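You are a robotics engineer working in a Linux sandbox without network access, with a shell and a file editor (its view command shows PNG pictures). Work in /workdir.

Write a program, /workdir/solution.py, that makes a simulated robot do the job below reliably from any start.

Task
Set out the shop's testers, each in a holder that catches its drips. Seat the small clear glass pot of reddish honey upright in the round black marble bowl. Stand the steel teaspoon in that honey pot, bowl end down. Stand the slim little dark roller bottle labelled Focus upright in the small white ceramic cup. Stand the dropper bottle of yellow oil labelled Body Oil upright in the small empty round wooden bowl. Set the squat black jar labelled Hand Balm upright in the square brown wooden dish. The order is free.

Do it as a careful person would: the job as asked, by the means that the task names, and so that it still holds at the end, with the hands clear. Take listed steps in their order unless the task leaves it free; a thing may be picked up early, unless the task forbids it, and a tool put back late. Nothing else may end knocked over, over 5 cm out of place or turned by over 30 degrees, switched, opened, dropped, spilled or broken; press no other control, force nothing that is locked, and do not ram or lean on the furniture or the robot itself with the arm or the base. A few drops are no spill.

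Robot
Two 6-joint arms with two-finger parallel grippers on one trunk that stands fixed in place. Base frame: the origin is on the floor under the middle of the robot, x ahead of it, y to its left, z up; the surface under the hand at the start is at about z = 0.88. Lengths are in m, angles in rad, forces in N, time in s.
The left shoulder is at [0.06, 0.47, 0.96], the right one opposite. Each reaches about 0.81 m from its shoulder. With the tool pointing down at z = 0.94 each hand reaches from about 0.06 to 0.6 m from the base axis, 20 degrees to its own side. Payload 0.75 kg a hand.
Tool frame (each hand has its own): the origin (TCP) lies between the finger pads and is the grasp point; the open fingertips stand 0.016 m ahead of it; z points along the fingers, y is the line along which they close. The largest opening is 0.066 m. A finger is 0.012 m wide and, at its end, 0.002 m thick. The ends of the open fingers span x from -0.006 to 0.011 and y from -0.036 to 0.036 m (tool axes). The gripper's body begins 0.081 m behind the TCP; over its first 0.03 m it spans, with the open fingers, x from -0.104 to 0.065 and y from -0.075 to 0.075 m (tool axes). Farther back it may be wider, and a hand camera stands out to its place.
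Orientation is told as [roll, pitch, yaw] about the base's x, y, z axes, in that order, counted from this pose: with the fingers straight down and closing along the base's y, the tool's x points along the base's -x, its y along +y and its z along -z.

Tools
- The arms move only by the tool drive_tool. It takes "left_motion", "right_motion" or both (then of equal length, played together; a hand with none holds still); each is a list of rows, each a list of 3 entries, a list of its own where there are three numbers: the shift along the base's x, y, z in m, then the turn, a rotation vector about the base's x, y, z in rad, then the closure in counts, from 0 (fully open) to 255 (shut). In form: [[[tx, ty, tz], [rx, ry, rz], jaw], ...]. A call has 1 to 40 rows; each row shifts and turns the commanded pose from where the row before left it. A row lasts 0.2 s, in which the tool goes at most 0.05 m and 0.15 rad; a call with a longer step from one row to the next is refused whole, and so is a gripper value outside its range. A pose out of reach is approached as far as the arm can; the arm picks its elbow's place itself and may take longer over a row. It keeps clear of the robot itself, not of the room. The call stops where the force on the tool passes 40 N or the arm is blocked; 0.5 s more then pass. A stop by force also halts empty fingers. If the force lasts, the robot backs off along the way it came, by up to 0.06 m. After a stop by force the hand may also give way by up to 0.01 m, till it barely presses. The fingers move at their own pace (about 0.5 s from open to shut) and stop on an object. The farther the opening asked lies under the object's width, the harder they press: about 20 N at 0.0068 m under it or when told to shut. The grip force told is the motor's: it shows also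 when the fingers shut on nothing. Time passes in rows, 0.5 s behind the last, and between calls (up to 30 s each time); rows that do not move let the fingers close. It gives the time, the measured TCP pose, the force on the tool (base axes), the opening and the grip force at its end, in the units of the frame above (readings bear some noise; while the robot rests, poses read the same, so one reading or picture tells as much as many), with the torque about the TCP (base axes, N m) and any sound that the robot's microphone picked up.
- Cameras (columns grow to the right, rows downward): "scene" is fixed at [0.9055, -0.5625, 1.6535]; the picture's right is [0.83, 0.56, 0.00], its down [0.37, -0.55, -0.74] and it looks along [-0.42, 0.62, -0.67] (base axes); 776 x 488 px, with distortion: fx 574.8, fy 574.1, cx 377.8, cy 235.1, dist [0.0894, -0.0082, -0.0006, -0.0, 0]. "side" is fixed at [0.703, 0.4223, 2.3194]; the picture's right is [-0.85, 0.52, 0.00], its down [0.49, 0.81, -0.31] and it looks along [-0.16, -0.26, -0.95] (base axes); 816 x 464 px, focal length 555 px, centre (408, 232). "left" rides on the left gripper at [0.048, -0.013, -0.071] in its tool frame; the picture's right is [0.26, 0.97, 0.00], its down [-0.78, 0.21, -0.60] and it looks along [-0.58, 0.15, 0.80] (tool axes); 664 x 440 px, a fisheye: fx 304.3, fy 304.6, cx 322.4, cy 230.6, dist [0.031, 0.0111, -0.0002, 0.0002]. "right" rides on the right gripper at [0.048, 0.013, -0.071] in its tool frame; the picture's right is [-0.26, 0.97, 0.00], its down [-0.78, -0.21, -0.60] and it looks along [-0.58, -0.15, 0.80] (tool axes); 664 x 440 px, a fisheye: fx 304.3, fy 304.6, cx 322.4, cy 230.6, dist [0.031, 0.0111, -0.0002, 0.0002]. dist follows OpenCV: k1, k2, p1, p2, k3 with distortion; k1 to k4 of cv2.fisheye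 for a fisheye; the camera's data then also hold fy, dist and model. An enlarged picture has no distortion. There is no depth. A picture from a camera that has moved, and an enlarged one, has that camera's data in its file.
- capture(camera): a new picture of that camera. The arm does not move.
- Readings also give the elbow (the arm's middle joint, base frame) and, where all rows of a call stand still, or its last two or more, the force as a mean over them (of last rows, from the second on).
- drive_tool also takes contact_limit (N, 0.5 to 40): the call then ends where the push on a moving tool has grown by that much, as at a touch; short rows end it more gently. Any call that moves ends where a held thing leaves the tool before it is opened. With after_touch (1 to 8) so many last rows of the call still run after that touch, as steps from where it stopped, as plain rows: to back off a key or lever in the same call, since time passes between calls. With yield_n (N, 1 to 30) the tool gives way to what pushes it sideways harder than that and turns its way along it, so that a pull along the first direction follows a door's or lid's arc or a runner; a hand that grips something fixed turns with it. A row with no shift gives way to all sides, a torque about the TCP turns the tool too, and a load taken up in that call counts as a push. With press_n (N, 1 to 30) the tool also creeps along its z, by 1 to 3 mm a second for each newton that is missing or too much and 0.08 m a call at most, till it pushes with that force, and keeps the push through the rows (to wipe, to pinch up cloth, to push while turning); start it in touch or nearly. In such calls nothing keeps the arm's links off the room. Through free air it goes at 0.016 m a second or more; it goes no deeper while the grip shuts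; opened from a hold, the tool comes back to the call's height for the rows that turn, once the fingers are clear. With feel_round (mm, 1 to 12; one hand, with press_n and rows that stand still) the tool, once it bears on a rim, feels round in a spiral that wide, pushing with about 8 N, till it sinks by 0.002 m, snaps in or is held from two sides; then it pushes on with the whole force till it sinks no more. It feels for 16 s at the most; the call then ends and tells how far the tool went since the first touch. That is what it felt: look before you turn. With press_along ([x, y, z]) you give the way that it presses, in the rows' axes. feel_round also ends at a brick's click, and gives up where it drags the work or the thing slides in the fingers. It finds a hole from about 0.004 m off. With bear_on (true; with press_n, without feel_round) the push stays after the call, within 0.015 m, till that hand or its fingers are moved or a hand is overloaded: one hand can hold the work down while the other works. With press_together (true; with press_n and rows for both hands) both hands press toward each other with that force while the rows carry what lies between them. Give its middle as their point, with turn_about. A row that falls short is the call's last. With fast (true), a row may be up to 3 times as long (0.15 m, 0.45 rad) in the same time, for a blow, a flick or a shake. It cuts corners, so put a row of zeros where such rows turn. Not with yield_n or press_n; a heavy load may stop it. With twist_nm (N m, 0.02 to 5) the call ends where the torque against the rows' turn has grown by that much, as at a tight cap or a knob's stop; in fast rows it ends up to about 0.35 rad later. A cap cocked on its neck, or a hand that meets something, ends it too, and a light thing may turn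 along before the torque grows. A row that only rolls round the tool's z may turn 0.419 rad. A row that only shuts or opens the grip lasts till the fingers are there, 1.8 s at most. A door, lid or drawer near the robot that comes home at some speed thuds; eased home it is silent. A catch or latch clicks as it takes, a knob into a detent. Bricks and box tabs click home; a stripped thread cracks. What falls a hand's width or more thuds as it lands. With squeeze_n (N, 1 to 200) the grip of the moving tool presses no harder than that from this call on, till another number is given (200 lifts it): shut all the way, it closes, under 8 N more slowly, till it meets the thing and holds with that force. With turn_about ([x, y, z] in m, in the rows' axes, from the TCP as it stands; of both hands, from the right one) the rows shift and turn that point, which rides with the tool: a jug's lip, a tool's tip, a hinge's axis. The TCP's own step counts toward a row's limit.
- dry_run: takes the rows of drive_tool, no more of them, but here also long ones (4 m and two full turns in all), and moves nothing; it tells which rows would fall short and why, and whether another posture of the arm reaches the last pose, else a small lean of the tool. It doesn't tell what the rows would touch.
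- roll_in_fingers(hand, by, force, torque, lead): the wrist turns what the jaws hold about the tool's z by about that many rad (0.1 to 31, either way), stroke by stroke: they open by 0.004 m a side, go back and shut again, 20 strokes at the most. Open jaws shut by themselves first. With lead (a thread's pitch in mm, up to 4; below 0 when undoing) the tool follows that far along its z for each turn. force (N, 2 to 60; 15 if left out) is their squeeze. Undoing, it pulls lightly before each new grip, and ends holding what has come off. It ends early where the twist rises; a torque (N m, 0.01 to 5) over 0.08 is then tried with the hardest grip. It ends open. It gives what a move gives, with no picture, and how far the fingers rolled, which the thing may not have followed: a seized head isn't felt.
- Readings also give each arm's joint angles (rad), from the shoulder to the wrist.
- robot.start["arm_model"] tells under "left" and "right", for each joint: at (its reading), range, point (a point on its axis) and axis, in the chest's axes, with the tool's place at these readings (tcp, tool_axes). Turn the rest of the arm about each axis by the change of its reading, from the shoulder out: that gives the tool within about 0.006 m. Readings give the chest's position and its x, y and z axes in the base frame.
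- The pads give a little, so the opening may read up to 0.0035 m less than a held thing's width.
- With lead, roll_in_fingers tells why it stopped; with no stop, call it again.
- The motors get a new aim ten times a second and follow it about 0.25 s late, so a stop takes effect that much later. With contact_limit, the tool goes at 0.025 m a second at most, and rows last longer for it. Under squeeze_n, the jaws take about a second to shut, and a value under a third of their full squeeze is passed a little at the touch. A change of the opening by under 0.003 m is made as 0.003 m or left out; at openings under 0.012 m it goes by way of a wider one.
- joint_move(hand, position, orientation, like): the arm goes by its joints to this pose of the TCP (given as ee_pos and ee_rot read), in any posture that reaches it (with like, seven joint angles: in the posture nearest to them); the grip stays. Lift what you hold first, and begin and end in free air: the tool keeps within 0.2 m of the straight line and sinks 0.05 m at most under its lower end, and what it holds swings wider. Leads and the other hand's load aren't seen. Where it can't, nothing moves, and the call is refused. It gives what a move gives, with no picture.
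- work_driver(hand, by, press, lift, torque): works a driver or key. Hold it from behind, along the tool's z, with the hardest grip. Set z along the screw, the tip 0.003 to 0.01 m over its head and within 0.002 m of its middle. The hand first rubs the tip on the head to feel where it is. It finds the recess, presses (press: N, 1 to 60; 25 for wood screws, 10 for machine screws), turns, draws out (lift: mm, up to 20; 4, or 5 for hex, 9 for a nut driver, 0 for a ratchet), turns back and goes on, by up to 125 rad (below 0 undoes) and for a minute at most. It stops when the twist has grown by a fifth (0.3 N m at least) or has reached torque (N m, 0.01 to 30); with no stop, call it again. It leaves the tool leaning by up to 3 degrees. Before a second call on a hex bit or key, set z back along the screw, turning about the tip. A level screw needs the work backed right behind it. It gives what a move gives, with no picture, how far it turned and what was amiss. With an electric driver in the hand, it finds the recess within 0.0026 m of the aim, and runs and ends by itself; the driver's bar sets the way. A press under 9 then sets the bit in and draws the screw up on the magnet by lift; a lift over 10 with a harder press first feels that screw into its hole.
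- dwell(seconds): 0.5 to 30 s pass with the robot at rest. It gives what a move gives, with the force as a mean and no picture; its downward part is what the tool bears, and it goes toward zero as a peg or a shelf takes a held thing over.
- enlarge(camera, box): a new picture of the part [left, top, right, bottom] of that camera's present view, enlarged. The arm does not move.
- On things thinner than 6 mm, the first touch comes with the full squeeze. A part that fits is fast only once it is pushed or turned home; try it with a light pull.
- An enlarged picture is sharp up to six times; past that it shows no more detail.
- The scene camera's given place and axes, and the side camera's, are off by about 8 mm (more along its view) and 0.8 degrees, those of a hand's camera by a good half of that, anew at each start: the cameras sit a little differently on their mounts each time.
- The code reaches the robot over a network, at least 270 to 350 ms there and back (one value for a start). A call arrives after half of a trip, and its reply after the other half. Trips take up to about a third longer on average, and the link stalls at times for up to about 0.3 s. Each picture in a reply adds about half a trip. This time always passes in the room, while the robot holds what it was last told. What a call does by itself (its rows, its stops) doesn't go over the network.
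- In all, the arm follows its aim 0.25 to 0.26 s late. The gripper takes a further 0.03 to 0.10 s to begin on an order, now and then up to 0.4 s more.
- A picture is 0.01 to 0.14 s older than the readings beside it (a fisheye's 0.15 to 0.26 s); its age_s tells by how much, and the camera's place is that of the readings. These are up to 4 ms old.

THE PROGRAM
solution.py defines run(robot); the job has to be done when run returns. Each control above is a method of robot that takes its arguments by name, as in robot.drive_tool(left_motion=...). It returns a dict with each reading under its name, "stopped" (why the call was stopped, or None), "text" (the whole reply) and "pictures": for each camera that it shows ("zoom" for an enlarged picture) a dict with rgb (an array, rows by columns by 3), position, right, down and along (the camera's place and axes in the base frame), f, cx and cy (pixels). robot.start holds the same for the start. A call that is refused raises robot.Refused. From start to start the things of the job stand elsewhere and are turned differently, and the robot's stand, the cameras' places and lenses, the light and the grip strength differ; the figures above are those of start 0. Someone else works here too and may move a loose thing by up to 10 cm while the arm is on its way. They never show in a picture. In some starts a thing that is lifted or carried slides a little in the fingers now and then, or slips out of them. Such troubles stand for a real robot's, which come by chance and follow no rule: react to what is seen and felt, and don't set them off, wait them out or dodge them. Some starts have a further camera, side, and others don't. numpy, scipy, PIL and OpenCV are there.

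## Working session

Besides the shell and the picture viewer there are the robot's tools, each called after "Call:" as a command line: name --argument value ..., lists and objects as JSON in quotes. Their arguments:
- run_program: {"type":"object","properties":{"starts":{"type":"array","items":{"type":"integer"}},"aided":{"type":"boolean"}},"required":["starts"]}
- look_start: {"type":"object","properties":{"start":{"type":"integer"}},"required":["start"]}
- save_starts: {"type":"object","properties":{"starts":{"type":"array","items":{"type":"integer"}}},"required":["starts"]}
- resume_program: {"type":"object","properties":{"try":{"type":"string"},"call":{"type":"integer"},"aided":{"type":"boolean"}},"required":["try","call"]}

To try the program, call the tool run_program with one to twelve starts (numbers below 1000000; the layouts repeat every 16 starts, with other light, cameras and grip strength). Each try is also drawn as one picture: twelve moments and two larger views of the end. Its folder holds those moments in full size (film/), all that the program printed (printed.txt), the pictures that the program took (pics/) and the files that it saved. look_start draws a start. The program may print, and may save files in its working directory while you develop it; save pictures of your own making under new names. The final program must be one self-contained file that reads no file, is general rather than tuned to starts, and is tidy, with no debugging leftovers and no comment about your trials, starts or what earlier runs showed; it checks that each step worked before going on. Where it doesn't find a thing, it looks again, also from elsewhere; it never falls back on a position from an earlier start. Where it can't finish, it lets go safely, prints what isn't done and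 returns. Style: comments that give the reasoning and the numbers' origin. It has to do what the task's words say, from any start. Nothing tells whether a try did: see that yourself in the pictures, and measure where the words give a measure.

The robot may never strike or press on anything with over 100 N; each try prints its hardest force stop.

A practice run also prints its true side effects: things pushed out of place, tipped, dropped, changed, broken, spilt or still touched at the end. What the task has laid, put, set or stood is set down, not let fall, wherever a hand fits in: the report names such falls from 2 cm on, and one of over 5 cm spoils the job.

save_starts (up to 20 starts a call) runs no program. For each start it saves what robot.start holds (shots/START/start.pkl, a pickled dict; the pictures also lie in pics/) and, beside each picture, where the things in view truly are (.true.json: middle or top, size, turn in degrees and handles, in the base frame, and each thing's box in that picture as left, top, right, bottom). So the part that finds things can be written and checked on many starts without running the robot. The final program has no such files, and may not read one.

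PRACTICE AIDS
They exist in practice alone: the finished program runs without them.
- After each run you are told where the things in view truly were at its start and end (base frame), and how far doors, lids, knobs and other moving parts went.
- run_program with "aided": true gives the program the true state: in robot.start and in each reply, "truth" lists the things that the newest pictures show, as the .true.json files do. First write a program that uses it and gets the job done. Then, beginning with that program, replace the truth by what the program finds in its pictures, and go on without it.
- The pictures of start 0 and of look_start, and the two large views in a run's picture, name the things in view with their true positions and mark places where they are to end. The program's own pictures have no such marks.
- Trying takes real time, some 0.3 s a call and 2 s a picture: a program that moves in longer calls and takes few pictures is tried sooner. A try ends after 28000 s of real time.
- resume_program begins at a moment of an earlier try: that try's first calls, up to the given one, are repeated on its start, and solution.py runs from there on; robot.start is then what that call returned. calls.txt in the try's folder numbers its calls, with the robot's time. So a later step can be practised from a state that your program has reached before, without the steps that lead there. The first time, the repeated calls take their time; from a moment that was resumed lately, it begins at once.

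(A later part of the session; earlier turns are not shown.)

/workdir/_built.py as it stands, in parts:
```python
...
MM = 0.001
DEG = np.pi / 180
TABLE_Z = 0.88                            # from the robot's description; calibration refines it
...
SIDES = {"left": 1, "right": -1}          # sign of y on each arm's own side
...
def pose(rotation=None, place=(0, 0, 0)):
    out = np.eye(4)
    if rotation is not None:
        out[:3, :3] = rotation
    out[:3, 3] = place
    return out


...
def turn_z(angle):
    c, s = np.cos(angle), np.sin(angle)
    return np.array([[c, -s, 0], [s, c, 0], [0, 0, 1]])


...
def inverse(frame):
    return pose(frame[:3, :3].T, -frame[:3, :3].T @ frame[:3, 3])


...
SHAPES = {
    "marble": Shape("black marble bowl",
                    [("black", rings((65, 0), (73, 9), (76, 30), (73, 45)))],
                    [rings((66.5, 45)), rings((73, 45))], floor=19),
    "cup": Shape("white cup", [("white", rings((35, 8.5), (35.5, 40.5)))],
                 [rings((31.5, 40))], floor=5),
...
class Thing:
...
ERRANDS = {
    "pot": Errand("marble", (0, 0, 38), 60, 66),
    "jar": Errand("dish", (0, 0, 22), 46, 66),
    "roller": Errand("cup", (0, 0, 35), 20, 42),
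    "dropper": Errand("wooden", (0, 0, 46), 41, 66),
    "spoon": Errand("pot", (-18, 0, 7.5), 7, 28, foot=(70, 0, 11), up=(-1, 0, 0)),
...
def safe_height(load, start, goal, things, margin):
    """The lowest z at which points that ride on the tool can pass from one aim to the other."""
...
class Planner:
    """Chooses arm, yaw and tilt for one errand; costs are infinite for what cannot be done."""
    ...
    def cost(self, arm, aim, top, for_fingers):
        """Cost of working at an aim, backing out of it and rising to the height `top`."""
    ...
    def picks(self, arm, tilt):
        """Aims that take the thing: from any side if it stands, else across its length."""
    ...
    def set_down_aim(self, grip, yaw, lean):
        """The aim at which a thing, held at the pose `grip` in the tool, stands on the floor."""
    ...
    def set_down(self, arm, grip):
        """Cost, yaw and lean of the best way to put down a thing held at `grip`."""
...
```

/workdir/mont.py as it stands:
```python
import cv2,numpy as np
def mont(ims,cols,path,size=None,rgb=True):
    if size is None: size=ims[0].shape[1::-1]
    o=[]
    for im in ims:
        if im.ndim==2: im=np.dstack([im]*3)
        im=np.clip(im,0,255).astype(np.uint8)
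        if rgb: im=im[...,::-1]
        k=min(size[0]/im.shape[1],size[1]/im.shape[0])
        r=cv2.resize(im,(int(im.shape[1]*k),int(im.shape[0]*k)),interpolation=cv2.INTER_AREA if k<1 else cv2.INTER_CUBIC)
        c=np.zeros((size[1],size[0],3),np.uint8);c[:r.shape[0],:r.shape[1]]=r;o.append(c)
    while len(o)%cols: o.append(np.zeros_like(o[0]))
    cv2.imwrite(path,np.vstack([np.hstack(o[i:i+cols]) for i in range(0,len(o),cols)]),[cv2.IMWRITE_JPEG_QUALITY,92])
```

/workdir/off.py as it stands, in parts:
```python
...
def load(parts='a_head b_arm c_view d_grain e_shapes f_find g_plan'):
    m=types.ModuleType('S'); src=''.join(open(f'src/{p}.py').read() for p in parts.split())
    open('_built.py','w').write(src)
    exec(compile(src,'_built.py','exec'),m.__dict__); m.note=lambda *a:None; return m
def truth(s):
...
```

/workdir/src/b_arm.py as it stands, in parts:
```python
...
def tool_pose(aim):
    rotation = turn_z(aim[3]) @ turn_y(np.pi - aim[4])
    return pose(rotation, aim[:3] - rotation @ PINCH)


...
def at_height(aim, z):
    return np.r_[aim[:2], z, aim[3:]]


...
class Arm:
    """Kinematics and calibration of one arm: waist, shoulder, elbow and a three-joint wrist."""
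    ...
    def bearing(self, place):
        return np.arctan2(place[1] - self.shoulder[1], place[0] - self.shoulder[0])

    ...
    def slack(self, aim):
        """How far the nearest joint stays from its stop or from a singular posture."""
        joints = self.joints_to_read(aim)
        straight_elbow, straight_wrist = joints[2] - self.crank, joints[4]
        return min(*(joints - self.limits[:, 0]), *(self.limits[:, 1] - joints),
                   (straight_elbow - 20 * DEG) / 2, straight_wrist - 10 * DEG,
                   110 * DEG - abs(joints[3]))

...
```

```bash
cd /workdir && cat > t13.py <<'E'
from off import *
S=load(); globals().update({k:v for k,v in S.__dict__.items() if k[0]!='_'})
np.set_printoptions(precision=2,suppress=True,linewidth=160)
for s in map(int,sys.argv[1:]):
    start=pickle.load(open(f'shots/{s}/start.pkl','rb')); arms=[Arm(k,start) for k in SIDES]; T=truth(s)
    things={n:Thing(n) for n in SHAPES}
    for n,t in things.items(): t.frame=pose(turn_z(T[n][1]),[*T[n][0],TABLE_Z])
    for n in list(ERRANDS)[:4]:
        H=things[ERRANDS[n].holder]; things[n].frame=H.frame@pose(place=[0,0,H.shape.floor])
    P=Planner(things['spoon'],things); print(s,T['spoon'],T['marble'][0])
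    for arm in arms:
      for k in (0,1):
        o=f' {arm.side[0]} {k}'
        for tilt in np.arange(-30,46,15)*DEG:
            aim=P.picks(arm,tilt)[k]; c=P.cost(arm,aim,TABLE_Z+.13,P.around); grip=inverse(tool_pose(aim))@P.thing.frame; m,yaw,lean=P.set_down(arm,grip); w=0
            if m<np.inf:
                goal=P.set_down_aim(grip,yaw,lean); height = safe_height(P.load(grip), aim, goal, P.others, 18 * MM)
                w=min(arm.slack(x) for x in np.linspace(at_height(aim, height), at_height(goal, height), 9))
            o+=f' | t{tilt/DEG:.0f} {c:.1f} {m:.1f} w{w/DEG:.0f}'
        print(o,f'y{(aim[3]-arm.bearing(aim))/DEG:.0f}')
print(arms[0].limits,arms[0].upper,arms[0].fore,arms[0].hand,arms[0].crank)
E
python t13.py 0 1 9 11 6
```

```text
0 (array([ 0.37, -0.02]), np.float64(1.6057029118347832)) [0.48 0.05]
 l 0 | t-30 inf 1.8 w-12 | t-15 inf 2.2 w-10 | t0 inf 2.5 w-10 | t15 inf 4.9 w-10 | t30 6.1 inf w0 | t45 inf inf w0 y-30
 l 1 | t-30 inf inf w0 | t-15 inf inf w0 | t0 inf 3.6 w-18 | t15 inf 2.8 w-10 | t30 inf 2.8 w-13 | t45 inf 3.0 w-22 y150
 r 0 | t-30 2.8 3.6 w-10 | t-15 2.9 2.7 w-10 | t0 inf 2.7 w-10 | t15 inf 5.9 w-10 | t30 inf inf w0 | t45 inf inf w0 y-143
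 r 1 | t-30 inf inf w0 | t-15 inf inf w0 | t0 inf 4.0 w-10 | t15 2.6 3.2 w-10 | t30 2.4 4.5 w-10 | t45 2.6 inf w0 y37
1 (array([ 0.37, -0.01]), np.float64(-1.5184364492350666)) [0.61 0.14]
 l 0 | t-30 2.8 2.0 w-10 | t-15 3.4 2.2 w-10 | t0 inf 2.6 w-10 | t15 inf 5.0 w-10 | t30 inf inf w0 | t45 inf inf w0 y149
 l 1 | t-30 inf inf w0 | t-15 inf inf w0 | t0 inf 3.7 w-10 | t15 3.3 3.1 w-10 | t30 2.3 3.0 w-10 | t45 2.5 inf w0 y-31
 r 0 | t-30 inf inf w0 | t-15 inf inf w0 | t0 inf inf w0 | t15 5.4 inf w0 | t30 2.4 inf w0 | t45 2.6 inf w0 y36
 r 1 | t-30 2.9 inf w0 | t-15 4.9 inf w0 | t0 inf inf w0 | t15 inf inf w0 | t30 inf inf w0 | t45 inf inf w0 y-144
9 (array([0.3 , 0.01]), np.float64(0.0)) [0.46 0.05]
 l 0 | t-30 3.0 1.8 w-10 | t-15 3.3 2.1 w-10 | t0 inf 2.4 w-10 | t15 inf 5.0 w-10 | t30 inf inf w0 | t45 inf inf w0 y-116
 l 1 | t-30 inf inf w0 | t-15 inf inf w0 | t0 inf 3.5 w-12 | t15 3.2 2.8 w-10 | t30 2.7 2.8 w-10 | t45 2.9 2.8 w-10 y64
 r 0 | t-30 3.0 2.6 w-10 | t-15 4.0 2.4 w-10 | t0 inf 2.6 w-10 | t15 inf 5.3 w-10 | t30 inf inf w0 | t45 inf inf w0 y115
 r 1 | t-30 inf inf w0 | t-15 inf inf w0 | t0 inf 3.8 w-11 | t15 4.1 3.0 w-10 | t30 2.8 3.5 w-10 | t45 2.9 inf w0 y-65
11 (array([ 0.39, -0.08]), np.float64(-0.06981317007977318)) [ 0.55 -0.05]
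 l 0 | t-30 inf inf w0 | t-15 inf 4.1 w-10 | t0 inf 3.2 w-10 | t15 inf 6.4 w-10 | t30 inf inf w0 | t45 inf inf w0 y-124
 l 1 | t-30 inf inf w0 | t-15 inf inf w0 | t0 inf 5.0 w-10 | t15 inf 4.2 w-10 | t30 inf inf w0 | t45 inf inf w0 y56
 r 0 | t-30 2.9 2.0 w-10 | t-15 2.9 2.2 w-10 | t0 3.9 2.6 w-10 | t15 inf 5.0 w-10 | t30 inf inf w0 | t45 inf inf w0 y125
 r 1 | t-30 inf inf w0 | t-15 inf inf w0 | t0 3.9 3.7 w-11 | t15 2.6 3.1 w-10 | t30 2.6 3.0 w-10 | t45 2.7 inf w0 y-55
6 (array([0.27, 0.02]), np.float64(-1.6057029118347832)) [0.51 0.01]
 l 0 | t-30 2.6 2.1 w-10 | t-15 2.6 2.2 w-10 | t0 2.7 2.6 w-10 | t15 inf 5.0 w-10 | t30 inf inf w0 | t45 inf inf w0 y152
 l 1 | t-30 inf inf w0 | t-15 inf inf w0 | t0 2.4 3.7 w-10 | t15 2.0 3.0 w-10 | t30 2.0 3.0 w-10 | t45 2.2 inf w0 y-28
 r 0 | t-30 inf 2.6 w-16 | t-15 inf 2.4 w-10 | t0 inf 2.6 w-10 | t15 2.4 5.2 w5 | t30 2.1 inf w0 | t45 2.3 inf w0 y21
 r 1 | t-30 2.7 inf w0 | t-15 2.8 inf w0 | t0 inf 3.8 w-18 | t15 inf 3.0 w-10 | t30 inf 3.5 w-16 | t45 inf inf w0 y-159
[[-3.05  3.05]
 [-1.82  1.22]
 [ 0.03  3.11]
 [-3.05  3.05]
 [-1.83  2.2 ]
 [-3.05  3.05]] 0.30587168878469284 0.3000357978641882 0.19971354485862994 0.1956988473052345
```

```bash
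cd /workdir; ls; wc -l src/*; cat src/a_head.py src/b_arm.py
```

```text
_built.py
fing.py
fit004.pkl
kin0.py
lib0.py
mont.py
o1
off.py
pics
prof.py
runs
shots
solution.py
src
start0
summ.py
t1.py
t10.py
t11.py
t12.py
t13.py
t2.py
t3.py
t4.py
t5.py
t6.py
t7.py
t8.py
t9.py
tex.py
true004.pkl
v
  112 src/a_head.py
  128 src/b_arm.py
  109 src/c_view.py
  206 src/d_grain.py
   22 src/dev.py
  131 src/e_shapes.py
  154 src/f_find.py
  169 src/g_plan.py
   43 src/z_test1.py
 1074 total
"""Sets out the shop's testers, each in its holder.

The readings of this robot are several degrees off, so the program first calibrates itself on the
grain of the table, which the fixed cameras and the hand cameras all see.  Things are found by
colour and then measured by fitting their known outlines.  Each is moved with a grasp that is
planned for reach and clearance, and is checked in fresh pictures before and after every step.

Lengths are in m and angles in rad unless a table says mm.  A pose is a 4 x 4 matrix.  An "aim" is
(x, y, z, yaw, tilt) of the point between the fingertips, with the closing line kept level: the
fingers lean from straight down by `tilt` toward the direction `yaw`.
"""
from functools import cached_property

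import cv2
import numpy as np
from scipy.optimize import least_squares
from scipy.spatial import ConvexHull
from scipy.spatial.transform import Rotation

MM = 0.001
DEG = np.pi / 180
TABLE_Z = 0.88                            # from the robot's description; calibration refines it
WORK_AREA = (0.22, 0.70, -0.56, 0.46)     # x and y limits of what the hands can reach on the table
SIDES = {"left": 1, "right": -1}          # sign of y on each arm's own side


class Trouble(Exception):
    """A step did not work; the caller looks again and retries, or gives the step up."""


# ---------------------------------------------------------------------------------------------
# Geometry
# ---------------------------------------------------------------------------------------------

def pose(rotation=None, place=(0, 0, 0)):
    out = np.eye(4)
    if rotation is not None:
        out[:3, :3] = rotation
    out[:3, 3] = place
    return out


def turn(vector):
    return Rotation.from_rotvec(vector).as_matrix()


def turn_y(angle):
    c, s = np.cos(angle), np.sin(angle)
    return np.array([[c, 0, s], [0, 1, 0], [-s, 0, c]])


def turn_z(angle):
    c, s = np.cos(angle), np.sin(angle)
    return np.array([[c, -s, 0], [s, c, 0], [0, 0, 1]])


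def nudged(frame, change):
    """The pose turned about its own origin by change[:3] and shifted by change[3:]."""
    return pose(turn(change[:3]) @ frame[:3, :3], frame[:3, 3] + change[3:])


def apply(frame, points):
    return np.asarray(points) @ frame[:3, :3].T + frame[:3, 3]


def inverse(frame):
    return pose(frame[:3, :3].T, -frame[:3, :3].T @ frame[:3, 3])


def unit(vectors):
    return vectors / (np.linalg.norm(vectors, axis=-1, keepdims=True) + 1e-12)


def wrap(angle):
    return (angle + np.pi) % (2 * np.pi) - np.pi


def ramp(values, zero, one):
    return np.clip((values - zero) / (one - zero), 0, 1)


def grid(*axes):
    return np.stack(np.meshgrid(*axes, indexing="ij"), -1).reshape(-1, len(axes))


def blur(image, sigma):
    return cv2.GaussianBlur(image, (0, 0), sigma)


def lookup(image, pixels):
    """Bilinear samples of an image at an (n, m, 2) array of pixel places; 0 outside it."""
    pixels = pixels.astype(np.float32)
    return cv2.remap(image, pixels[..., 0], pixels[..., 1], cv2.INTER_LINEAR)


class Solid:
    """A convex body that can hide things; a vessel hides nothing that is seen through its mouth."""

    def __init__(self, points, vessel=False):
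        self.points = points
        self.faces = np.unique(ConvexHull(points, qhull_options="QJ").equations.round(4), axis=0)
        self.mouth = (self.faces[:, 2] > 0.99) & vessel

    def hides(self, eye, points):
        near = self.faces[:, :3] @ eye + self.faces[:, 3]
        far = points @ self.faces[:, :3].T + self.faces[:, 3]
        crossing = near / (near - far + 1e-12)
        enters = np.where(near > 0, np.where(far > 0, 2, crossing), 0)
        leaves = np.where((near <= 0) & (far > 0), crossing, 1).min(1)
        return (enters.max(1) < leaves) & ~(self.mouth[enters.argmax(1)] & (leaves == 1))


# ---------------------------------------------------------------------------------------------
# Arms
# ---------------------------------------------------------------------------------------------

FULL_OPENING = 0.066
# The 10 mm wide fingertips lie 3.5 mm off the tool's axis (measured in the hand cameras).  The
# fingers converge toward their ends, so they pinch just behind these.
PINCH = np.array([3.5, 0, 12]) * MM


def tool_pose(aim):
    rotation = turn_z(aim[3]) @ turn_y(np.pi - aim[4])
    return pose(rotation, aim[:3] - rotation @ PINCH)


def backed(aim, distance):
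    """The aim from which the fingers reach this one by going straight ahead."""
    return aim - np.r_[distance * tool_pose(aim)[:3, 2], 0, 0]


def at_height(aim, z):
    return np.r_[aim[:2], z, aim[3:]]


def block(xs, ys, zs):
    return grid(xs, ys, zs) * MM


def hand_parts(opening):
    """The gripper as convex pieces in the tool frame: two fingers, rail, motor and camera."""
    # Sections of a finger (mm): its x limits, its y limits from the jaw's face, and its z.
    finger = np.vstack([block((-2, 9), (0, 3), [16]), block((-14, 16), (3, 16), [-20]),
                        block((-22, 24), (5, 27), [-45]), block((-24, 26), (5, 40), [-62])])
    finger += [0, opening / 2, 0]
    return [finger, finger * [1, -1, 1], block((-28, 35), (-75, 75), (-111, -66)),
            block((-40, 65), (-35, 35), (-190, -68)), block((-106, -40), (-25, 25), (-140, -78))]


class Arm:
    """Kinematics and calibration of one arm: waist, shoulder, elbow and a three-joint wrist."""

    def __init__(self, side, start):
        self.side = side
        model = start["arm_model"][side]
        points = np.array(model["point"])
        shoulder, elbow, wrist = points[1], points[3], points[5]
        self.shoulder = shoulder + start["chest position"]
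        self.upper = np.linalg.norm(elbow - shoulder)
        self.fore = np.linalg.norm(wrist - elbow)
        self.hand = np.linalg.norm(model["tcp"] - wrist)
        self.crank = np.arccos((elbow - shoulder)[2] / self.upper) - model["at"][1]
        self.limits = np.array(model["range"])[[0, 1, 3, 4, 5, 6]]
        self.take_readings(start)
        self.jaw = 0
        self.given_mount = inverse(self.read) @ given_pose(start["pictures"][side])
        self.mount = self.given_mount         # true place of the camera in the tool frame
        self.offsets = np.zeros(6)            # true joint angles less those that are read
        self.trim = np.eye(4)                 # what the latest picture adds to that model

    def take_readings(self, reply):
        rotation = Rotation.from_euler("xyz", reply[self.side + "_ee_rot"]).as_matrix()
        self.read = pose(rotation @ turn_y(np.pi), reply[self.side + "_ee_pos"])
        self.opening = reply[self.side + "_opening"]

    def chain(self, joints):
        """Elbow, wrist and tool pose at these joint angles."""
        waist, shoulder, elbow, twist, bend, roll = joints
        plane = turn_z(waist)
        forearm = plane @ turn_y(shoulder + elbow)
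        at_elbow = self.shoulder + self.upper * (plane @ turn_y(shoulder + self.crank))[:, 2]
        at_wrist = at_elbow + self.fore * forearm[:, 2]
        rotation = forearm @ turn_z(twist) @ turn_y(bend) @ turn_z(roll)
        return at_elbow, at_wrist, pose(rotation, at_wrist + self.hand * rotation[:, 2])

    def joints(self, tool):
        """Joint angles, elbow up, for a tool pose; one that is too far gives a straight arm."""
        x, y, z = tool[:3, 3] - self.hand * tool[:3, 2] - self.shoulder
        waist, span = np.arctan2(y, x), np.linalg.norm([x, y, z])
        cosine = (span**2 - self.upper**2 - self.fore**2) / (2 * self.upper * self.fore)
        fold = np.arccos(np.clip(cosine, -1, 1))
        lean = np.arctan2(np.hypot(x, y), z) - np.arctan2(self.fore * np.sin(fold),
                                                          self.upper + self.fore * np.cos(fold))
        wrist = (turn_z(waist) @ turn_y(lean + fold)).T @ tool[:3, :3]
        return np.array([waist, lean - self.crank, fold + self.crank,
                         np.arctan2(wrist[1, 2], wrist[0, 2]),
                         np.arccos(np.clip(wrist[2, 2], -1, 1)),
                         np.arctan2(wrist[2, 1], -wrist[2, 0])])

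    def modelled(self, read):
        return self.chain(self.joints(read) + self.offsets)[2]

    @property
    def tool(self):
        """Where the tool truly is."""
        return self.trim @ self.modelled(self.read)

    def bearing(self, place):
        return np.arctan2(place[1] - self.shoulder[1], place[0] - self.shoulder[0])

    @property
    def aim(self):
        tool = self.tool
        place = apply(tool, PINCH)
        yaw = np.arctan2(-tool[0, 1], tool[1, 1])
        yaw = self.bearing(place) + wrap(yaw - self.bearing(place))
        return np.r_[place, yaw, np.arctan2(-tool[2, 0], -tool[2, 2])]

    def joints_to_read(self, aim):
        """What the joints read when the hand is truly at this aim."""
        return self.joints(inverse(self.trim) @ tool_pose(aim)) - self.offsets

    def slack(self, aim):
        """How far the nearest joint stays from its stop or from a singular posture."""
        joints = self.joints_to_read(aim)
        straight_elbow, straight_wrist = joints[2] - self.crank, joints[4]
        return min(*(joints - self.limits[:, 0]), *(self.limits[:, 1] - joints),
                   (straight_elbow - 20 * DEG) / 2, straight_wrist - 10 * DEG,
                   110 * DEG - abs(joints[3]))

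    def pieces(self):
        """The whole arm as convex pieces in the base frame; its links are about 0.09 m thick."""
        elbow, wrist, _ = self.chain(self.joints(self.read))
        tool, cube = self.tool, block(*[(-45, 45)] * 3)
        links = [(self.shoulder, elbow), (elbow, wrist), (wrist, apply(tool, [0, 0, -0.17]))]
        return ([apply(tool, part) for part in hand_parts(self.opening)]
                + [np.vstack([a + cube, b + cube]) for a, b in links])
```

```bash
cd /workdir; cat src/c_view.py src/d_grain.py
```

```text
# ---------------------------------------------------------------------------------------------
# Pictures
# ---------------------------------------------------------------------------------------------

USUAL_WOOD = (4.75, 0.24, 0.30)           # the table's tone, for pictures that show none of it


def given_pose(picture):
    axes = np.array([picture["right"], picture["down"], picture["along"]]).T
    return pose(Rotation.from_matrix(axes).as_matrix(), picture["position"])


class View:
    """A picture, the best known pose of its camera, and the pieces of the robot before it."""

    def __init__(self, picture, camera, robot_pieces=()):
        self.picture = picture
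        self.rgb = picture["rgb"]
        self.camera = camera
        self.size = np.array(self.rgb.shape[1::-1])
        self.robot = [Solid(points) for points in robot_pieces]

    def pixels(self, local):
        """Pixel places of points given in the camera's own axes."""
        lens = self.picture
        x, y, z = local[..., 0], local[..., 1], local[..., 2]
        if lens.get("model") == "fisheye":
            radius = np.hypot(x, y) + 1e-9
            angle = np.arctan2(radius, z)
            scale = angle * np.polyval([*lens["dist"][3::-1], 1], angle**2) / radius
        else:
            # The fixed cameras' tangential terms stay under a pixel and are left out.
            scale = 1 / np.maximum(z, 1e-3)
            if "dist" in lens:
                square = np.minimum((x * x + y * y) * scale**2, 2)
                scale = scale * (1 + square * (lens["dist"][0] + square * lens["dist"][1]))
        return np.stack([lens["f"] * scale * x + lens["cx"],
                         lens.get("fy", lens["f"]) * scale * y + lens["cy"]], -1)

    def project(self, points):
        return self.pixels(apply(inverse(self.camera), points))

    def sample(self, image, points):
        return lookup(image, self.project(points)[None])[0]

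    @cached_property
    def framed(self):
        """1 where the picture shows anything; a fisheye's corners are black from 62 degrees on."""
        mask = np.ones(self.rgb.shape[:2], np.float32)
        if self.picture.get("model") == "fisheye":
            rows, columns = np.indices(mask.shape)
            off_axis = np.hypot(columns - self.picture["cx"], rows - self.picture["cy"])
            mask[off_axis > 62 * DEG * self.picture["f"]] = 0
        return mask

    @cached_property
    def clear(self):
        """1 where the picture shows anything but the robot."""
        mask = self.framed.copy()
        for piece in self.robot:
            pixels = np.clip(self.project(piece.points), -5000, 5000).astype(np.int32)
            cv2.fillConvexPoly(mask, cv2.convexHull(pixels), 0)
        return mask

    @cached_property
    def tone(self):
        """Log brightness, redness and yellowness; the offset calms the noise of dark pixels."""
        red, green, blue = cv2.split(np.log(blur(self.rgb.astype(np.float32), 0.7) + 12))
        return np.dstack([(red + green + blue) / 3, red - green, green - blue])

    @cached_property
    def wood(self):
        """Mask of the pixels that are coloured like the table under any of the usual lights."""
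        bright, red, yellow = cv2.split(self.tone)
        return ((red > 0.045) & (red < 0.5) & (red < 1.6 * yellow + 0.03) & (yellow < 0.7)
                & (bright > np.log(42)))

    @cached_property
    def colours(self):
        """Maps, 0 to 1, of the things' colours, which are judged against the wood's own."""
        wood = np.median(self.tone[self.wood], 0) if self.wood.mean() > 0.02 else USUAL_WOOD
        bright, red, yellow = cv2.split(self.tone - np.float32(wood))
        dark, grey = ramp(bright, -0.6, -0.9), ramp(red + yellow, -0.12, -0.28)
        honey = ramp(red, 0.15, 0.3)
        # Shade and sheen change the wood's redness by 0.62 of its yellowness; brown is redder.
        brown = ramp(red - 0.62 * yellow, 0.025, 0.07) * ramp(bright, 0, -0.25) * (1 - honey)
        return {"black": np.maximum(dark, grey * ramp(bright, 0.2, -0.2)),
                "white": grey * ramp(bright, -0.4, 0), "grey": np.maximum(dark, grey),
                "honey": honey, "brown": brown,
                "table": (1 - dark) * (1 - honey) * ramp(red + yellow, -0.24, -0.12)}

    @cached_property
    def edges(self):
        """Edge strength by doubled direction, (cos, sin), blurred widely and narrowly.

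        It is taken against its surroundings, so that faint glass counts beside black plastic.
        """
        fields = []
        for sigma in (2.2, 0.7):
            image = blur(self.tone, sigma) * np.float32([1, 2, 2])
            dx, dy = (cv2.Sobel(image, -1, *order, scale=(sigma + 0.5) / 8)
                      for order in ((1, 0), (0, 1)))
            xx, yy, xy = (dx * dx).sum(-1), (dy * dy).sum(-1), (dx * dy).sum(-1)
            strength = np.sqrt(xx + yy) + 1e-4
            scale = 1 / strength / (blur(strength, 2 * sigma + 2) + 0.04)
            fields.append(np.dstack([(xx - yy) * scale, 2 * xy * scale]))
        return fields


# ---------------------------------------------------------------------------------------------
# The table's grain as a map
# ---------------------------------------------------------------------------------------------

MAP_X = np.arange(0.17, 0.78, MM)
MAP_Y = np.arange(-0.62, 0.56, MM)


def map_points(cells):
    return np.c_[MAP_X[0] + cells[:, 0] * MM, MAP_Y[0] + cells[:, 1] * MM,
                 np.full(len(cells), TABLE_Z)]


def on_table(camera, rays):
    directions = rays @ camera[:3, :3].T
    return camera[:3, 3] + directions * ((TABLE_Z - camera[2, 3]) / directions[:, 2:])


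def grain(view, camera):
    """The wood's fine pattern laid flat at 1 mm a cell, and a mask of where it is seen."""
    wood = cv2.morphologyEx(np.uint8(view.wood * view.clear), cv2.MORPH_CLOSE, np.ones((3, 3)))
    wood = cv2.erode(wood, np.ones((5, 5), np.uint8), borderValue=0)
    shade = blur(np.log(view.rgb[..., :2].mean(-1, dtype=np.float32) + 8), 0.7)

    # The mapping is smooth, so every 4th cell is projected and the rest interpolated.
    xs, ys = MAP_X[0] + (np.arange(0, len(MAP_X), 4) + 1.5) * MM, \
        MAP_Y[0] + (np.arange(0, len(MAP_Y), 4) + 1.5) * MM
    points = grid(xs, ys, [TABLE_Z]).reshape(len(xs), len(ys), 3)
    steep = unit(camera[:3, 3] - points)[..., 2]
    coarse = np.dstack([view.pixels(apply(inverse(camera), points)), steep]).astype(np.float32)
    fine = cv2.resize(coarse, None, fx=4, fy=4)[:len(MAP_X), :len(MAP_Y)]
    flat = lookup(np.dstack([shade, wood.astype(np.float32)]), fine[..., :2])
    # Seen at under 18 degrees the grain is smeared out.
    mask = ((flat[..., 1] > 0.99) & (fine[..., 2] > np.sin(18 * DEG))).astype(np.float32)

    def mean(image, sigma):
        return blur(image * mask, sigma) / (blur(mask, sigma) + 1e-4)

    # A band of 1 to 3.5 mm drops noise, shadows and sheen; its strength is then evened out.
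    band = mean(flat[..., 0], 1) - mean(flat[..., 0], 3.5)
    return band / np.sqrt(mean(band * band, 5) + 0.008**2) * mask, mask


class TableMap:
    """The grain as the fixed cameras see it; any picture of the table can be located on it."""

    def __init__(self, views):
        total = weight = 0
        for view in views:
            pattern, mask = grain(view, view.camera)
            total, weight = total + pattern, weight + mask
        self.pattern = total / np.maximum(weight, 1)
        self.mask = np.minimum(weight, 1)

    def matches(self, view, camera, half, search):
        """Rays of the view's patches (2 * half mm wide) and the map points that they match."""
        pattern, mask = grain(view, camera)
        size = (2 * half + 1,) * 2
        usable = (cv2.blur(mask, size) > 0.7) & (cv2.blur(self.mask, size) > 0.4)
        padded = np.pad(self.pattern, search)
        found = []
        for i, j in grid(*(np.arange(half, n - half, half) for n in mask.shape)):
            if not usable[i, j]:
                continue
            patch = pattern[i - half:i + half + 1, j - half:j + half + 1]
            window = padded[i - half:i + half + 1 + 2 * search, j - half:j + half + 1 + 2 * search]
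            score = cv2.matchTemplate(window, patch, cv2.TM_CCORR) / (np.sum(patch**2) + 1e-6)
            a, b = np.unravel_index(score.argmax(), score.shape)
            if score[a, b] > 0.3 and 0 < a < 2 * search and 0 < b < 2 * search:
                found.append([i, j, i - search + a + summit(score[a - 1:a + 2, b]),
                              j - search + b + summit(score[a, b - 1:b + 2])])
        found = np.reshape(found, (-1, 4))
        return unit(apply(inverse(camera), map_points(found[:, :2]))), map_points(found[:, 2:])

    def locate(self, views, doubt_turn, doubt_shift):
        """Corrects the camera pose that these views share, whose likely errors are given.

        Returns the agreeing rays and map points, or None where too little of the table is seen.
        """
        first = views[0].camera
        doubt = np.repeat([doubt_turn, doubt_shift], 3)
        change = np.zeros(6)
        passes = [(16, 10, 2 * MM), (12, 4, MM)]      # half patch, search, tolerance
        if doubt_turn > 0.5 * DEG:
            passes.insert(0, (18, 50, 5 * MM))
        for half, search, tolerance in passes:
            camera = nudged(first, change)
            rays, points = map(np.vstack, zip(*(self.matches(view, camera, half, search)
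                                                for view in views)))
            if len(rays) < 15:
                return None
            if search > 10:
                change[:3], agree = consensus_turn(camera, rays, points)
                rays, points = rays[agree], points[agree]

            def misfit(trial):
                # The grain runs along y, so a patch is placed twice as well in x.
                error = on_table(nudged(first, trial), rays) - points
                return np.r_[(error[:, :2] / [tolerance / 2, tolerance]).ravel(), trial / doubt]

            change = least_squares(misfit, change, loss="cauchy", x_scale=doubt).x
        camera = nudged(first, change)
        agree = np.linalg.norm(on_table(camera, rays) - points, axis=1) < MM
        if agree.sum() < max(15, 0.22 * len(agree)):  # by chance, 6 in 100 would agree
            return None
        for view in views:
            view.camera = camera
        return rays[agree], points[agree]


def summit(three):
    """Where the parabola through three samples peaks, counted from the middle one."""
    return 0.5 * (three[0] - three[2]) / (three[0] - 2 * three[1] + three[2] - 1e-9)


def consensus_turn(camera, rays, points):
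    """The turn of the camera that most matches agree with, tried on pairs of them."""
    seen, wanted = rays @ camera[:3, :3].T, unit(points - camera[:3, 3])
    best, most = np.zeros(3), np.zeros(len(rays), bool)
    for pair in np.random.default_rng(0).integers(len(rays), size=(200, 2)):
        u, _, vt = np.linalg.svd(wanted[pair].T @ seen[pair])
        rotation = u @ np.diag([1, 1, np.linalg.det(u @ vt)]) @ vt
        agree = np.linalg.norm(seen @ rotation.T - wanted, axis=1) < 1.1 * DEG
        if agree.sum() > most.sum():
            best, most = Rotation.from_matrix(rotation).as_rotvec(), agree
    return best, most


# Outline of the end of an open finger as its own camera sees it: up the outer edge, across the
# tip and back down the inner edge (tool frame, mm; fitted to pictures at several openings).
FINGER_OUTLINE = np.array([[15.9, 48.6, -20], [8.7, 33, 16], [-1.6, 32.8, 16],
                           [-13.6, 35.9, -20]]) * MM


def finger_edges(arm, views):
    """Points of the open fingers' outline, with their pixel places and normals in the views.

    The fingers stay put in the picture while the background changes, so the views are pooled.
    """
    points, tangents = [], []
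    for side in (1, -1):
        corners = FINGER_OUTLINE * [1, side, 1]
        for a, b, count in zip(corners, corners[1:], (10, 4, 10)):
            points.append(np.linspace(a, b, count + 2)[1:-1])
            tangents.append(np.tile(side * unit(b - a), (count, 1)))
    points, tangents = np.vstack(points), np.vstack(tangents)
    lens, to_camera = views[0], inverse(arm.given_mount)
    along = unit(lens.pixels(apply(to_camera, points + MM * tangents))
                 - lens.pixels(apply(to_camera, points)))
    outward = along[:, ::-1] * [-1, 1]
    # The fingers are dark grey; the background is brown or bright in most of the views.
    background = np.mean([np.clip(np.maximum((rgb[..., 0] - rgb[..., 2] - 8) / 20,
                                             (rgb[..., 1] - 90) / 40), 0, 1)
                          for rgb in (blur(v.rgb.astype(np.float32), 1) for v in views)], 0)
    steps = np.arange(-11, 12) * MM                   # over three times the mount's usual error
    trials = lens.pixels(apply(to_camera, points - grid(steps, steps, steps)[:, None]))
    contrast = lookup(background, trials + 2.5 * outward) - lookup(background, trials - 2.5 * outward)
    rough = trials[contrast.sum(1).argmax()]
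    red = blur(np.mean([v.rgb[..., 0] for v in views], 0).astype(np.float32), 0.7)
    across = rough[:, None] + np.arange(-4, 4.1, 0.25)[:, None] * outward[:, None]
    rise = lookup(red, across + 0.7 * outward[:, None]) - lookup(red, across - 0.7 * outward[:, None])
    return points, across[np.arange(len(points)), rise.argmax(1)], outward


def calibrate(arms, scene, shots):
    """Fits joint offsets, camera mounts and the table's height; returns the scene camera's pose.

    Each shot is (arm, view, rays, map points).  A map point is really a ray of the scene camera,
    so that camera's pose is fitted too.  The priors are the errors that the description gives.
    """
    arm_doubt = np.r_[[1.5 * DEG] * 6, [0.3 * DEG] * 3, [3 * MM] * 3, [MM] * 3]
    doubt = np.r_[[0.6 * DEG] * 3, [7 * MM] * 3, 3 * MM, arm_doubt, arm_doubt]
    sights = []
    for arm, view, rays, points in shots:
        some = np.linspace(0, len(rays) - 1, min(len(rays), 80)).astype(int)
        joints = arm.joints(given_pose(view.picture) @ inverse(arm.given_mount))
        sights.append((arm, joints, rays[some], unit(apply(inverse(scene), points[some]))))
    fingers = []
    for arm in arms:
        views = [view for owner, view, _, _ in shots if owner is arm]
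        fingers.append((arm, views[0], *finger_edges(arm, views)))

    def adopt(values):
        for arm, own in zip(arms, values[7:].reshape(2, -1)):
            arm.offsets = own[:6]
            arm.mount = nudged(arm.given_mount, own[6:12])
            arm.trim = pose(place=own[12:] + [0, 0, values[6]])
        return nudged(scene, values[:6])

    def misfit(values):
        fixed = adopt(values)
        errors = [values / doubt]
        # Matches in one picture share their errors, so each counts as if it were 2 mm off.
        for arm, joints, rays, scene_rays in sights:
            camera = arm.trim @ arm.chain(joints + arm.offsets)[2] @ arm.mount
            gap = on_table(camera, rays) - on_table(fixed, scene_rays)
            errors.append(gap[:, :2].ravel() / (2 * MM))
        for arm, lens, points, pixels, normals in fingers:
            gap = lens.pixels(apply(inverse(arm.mount), points)) - pixels
            errors.append(np.sum(gap * normals, 1) / 0.7)
        return np.concatenate(errors)

    rough = least_squares(misfit, np.zeros(len(doubt)), x_scale=doubt).x
    return adopt(least_squares(misfit, rough, x_scale=doubt, loss="soft_l1", f_scale=2).x)
```

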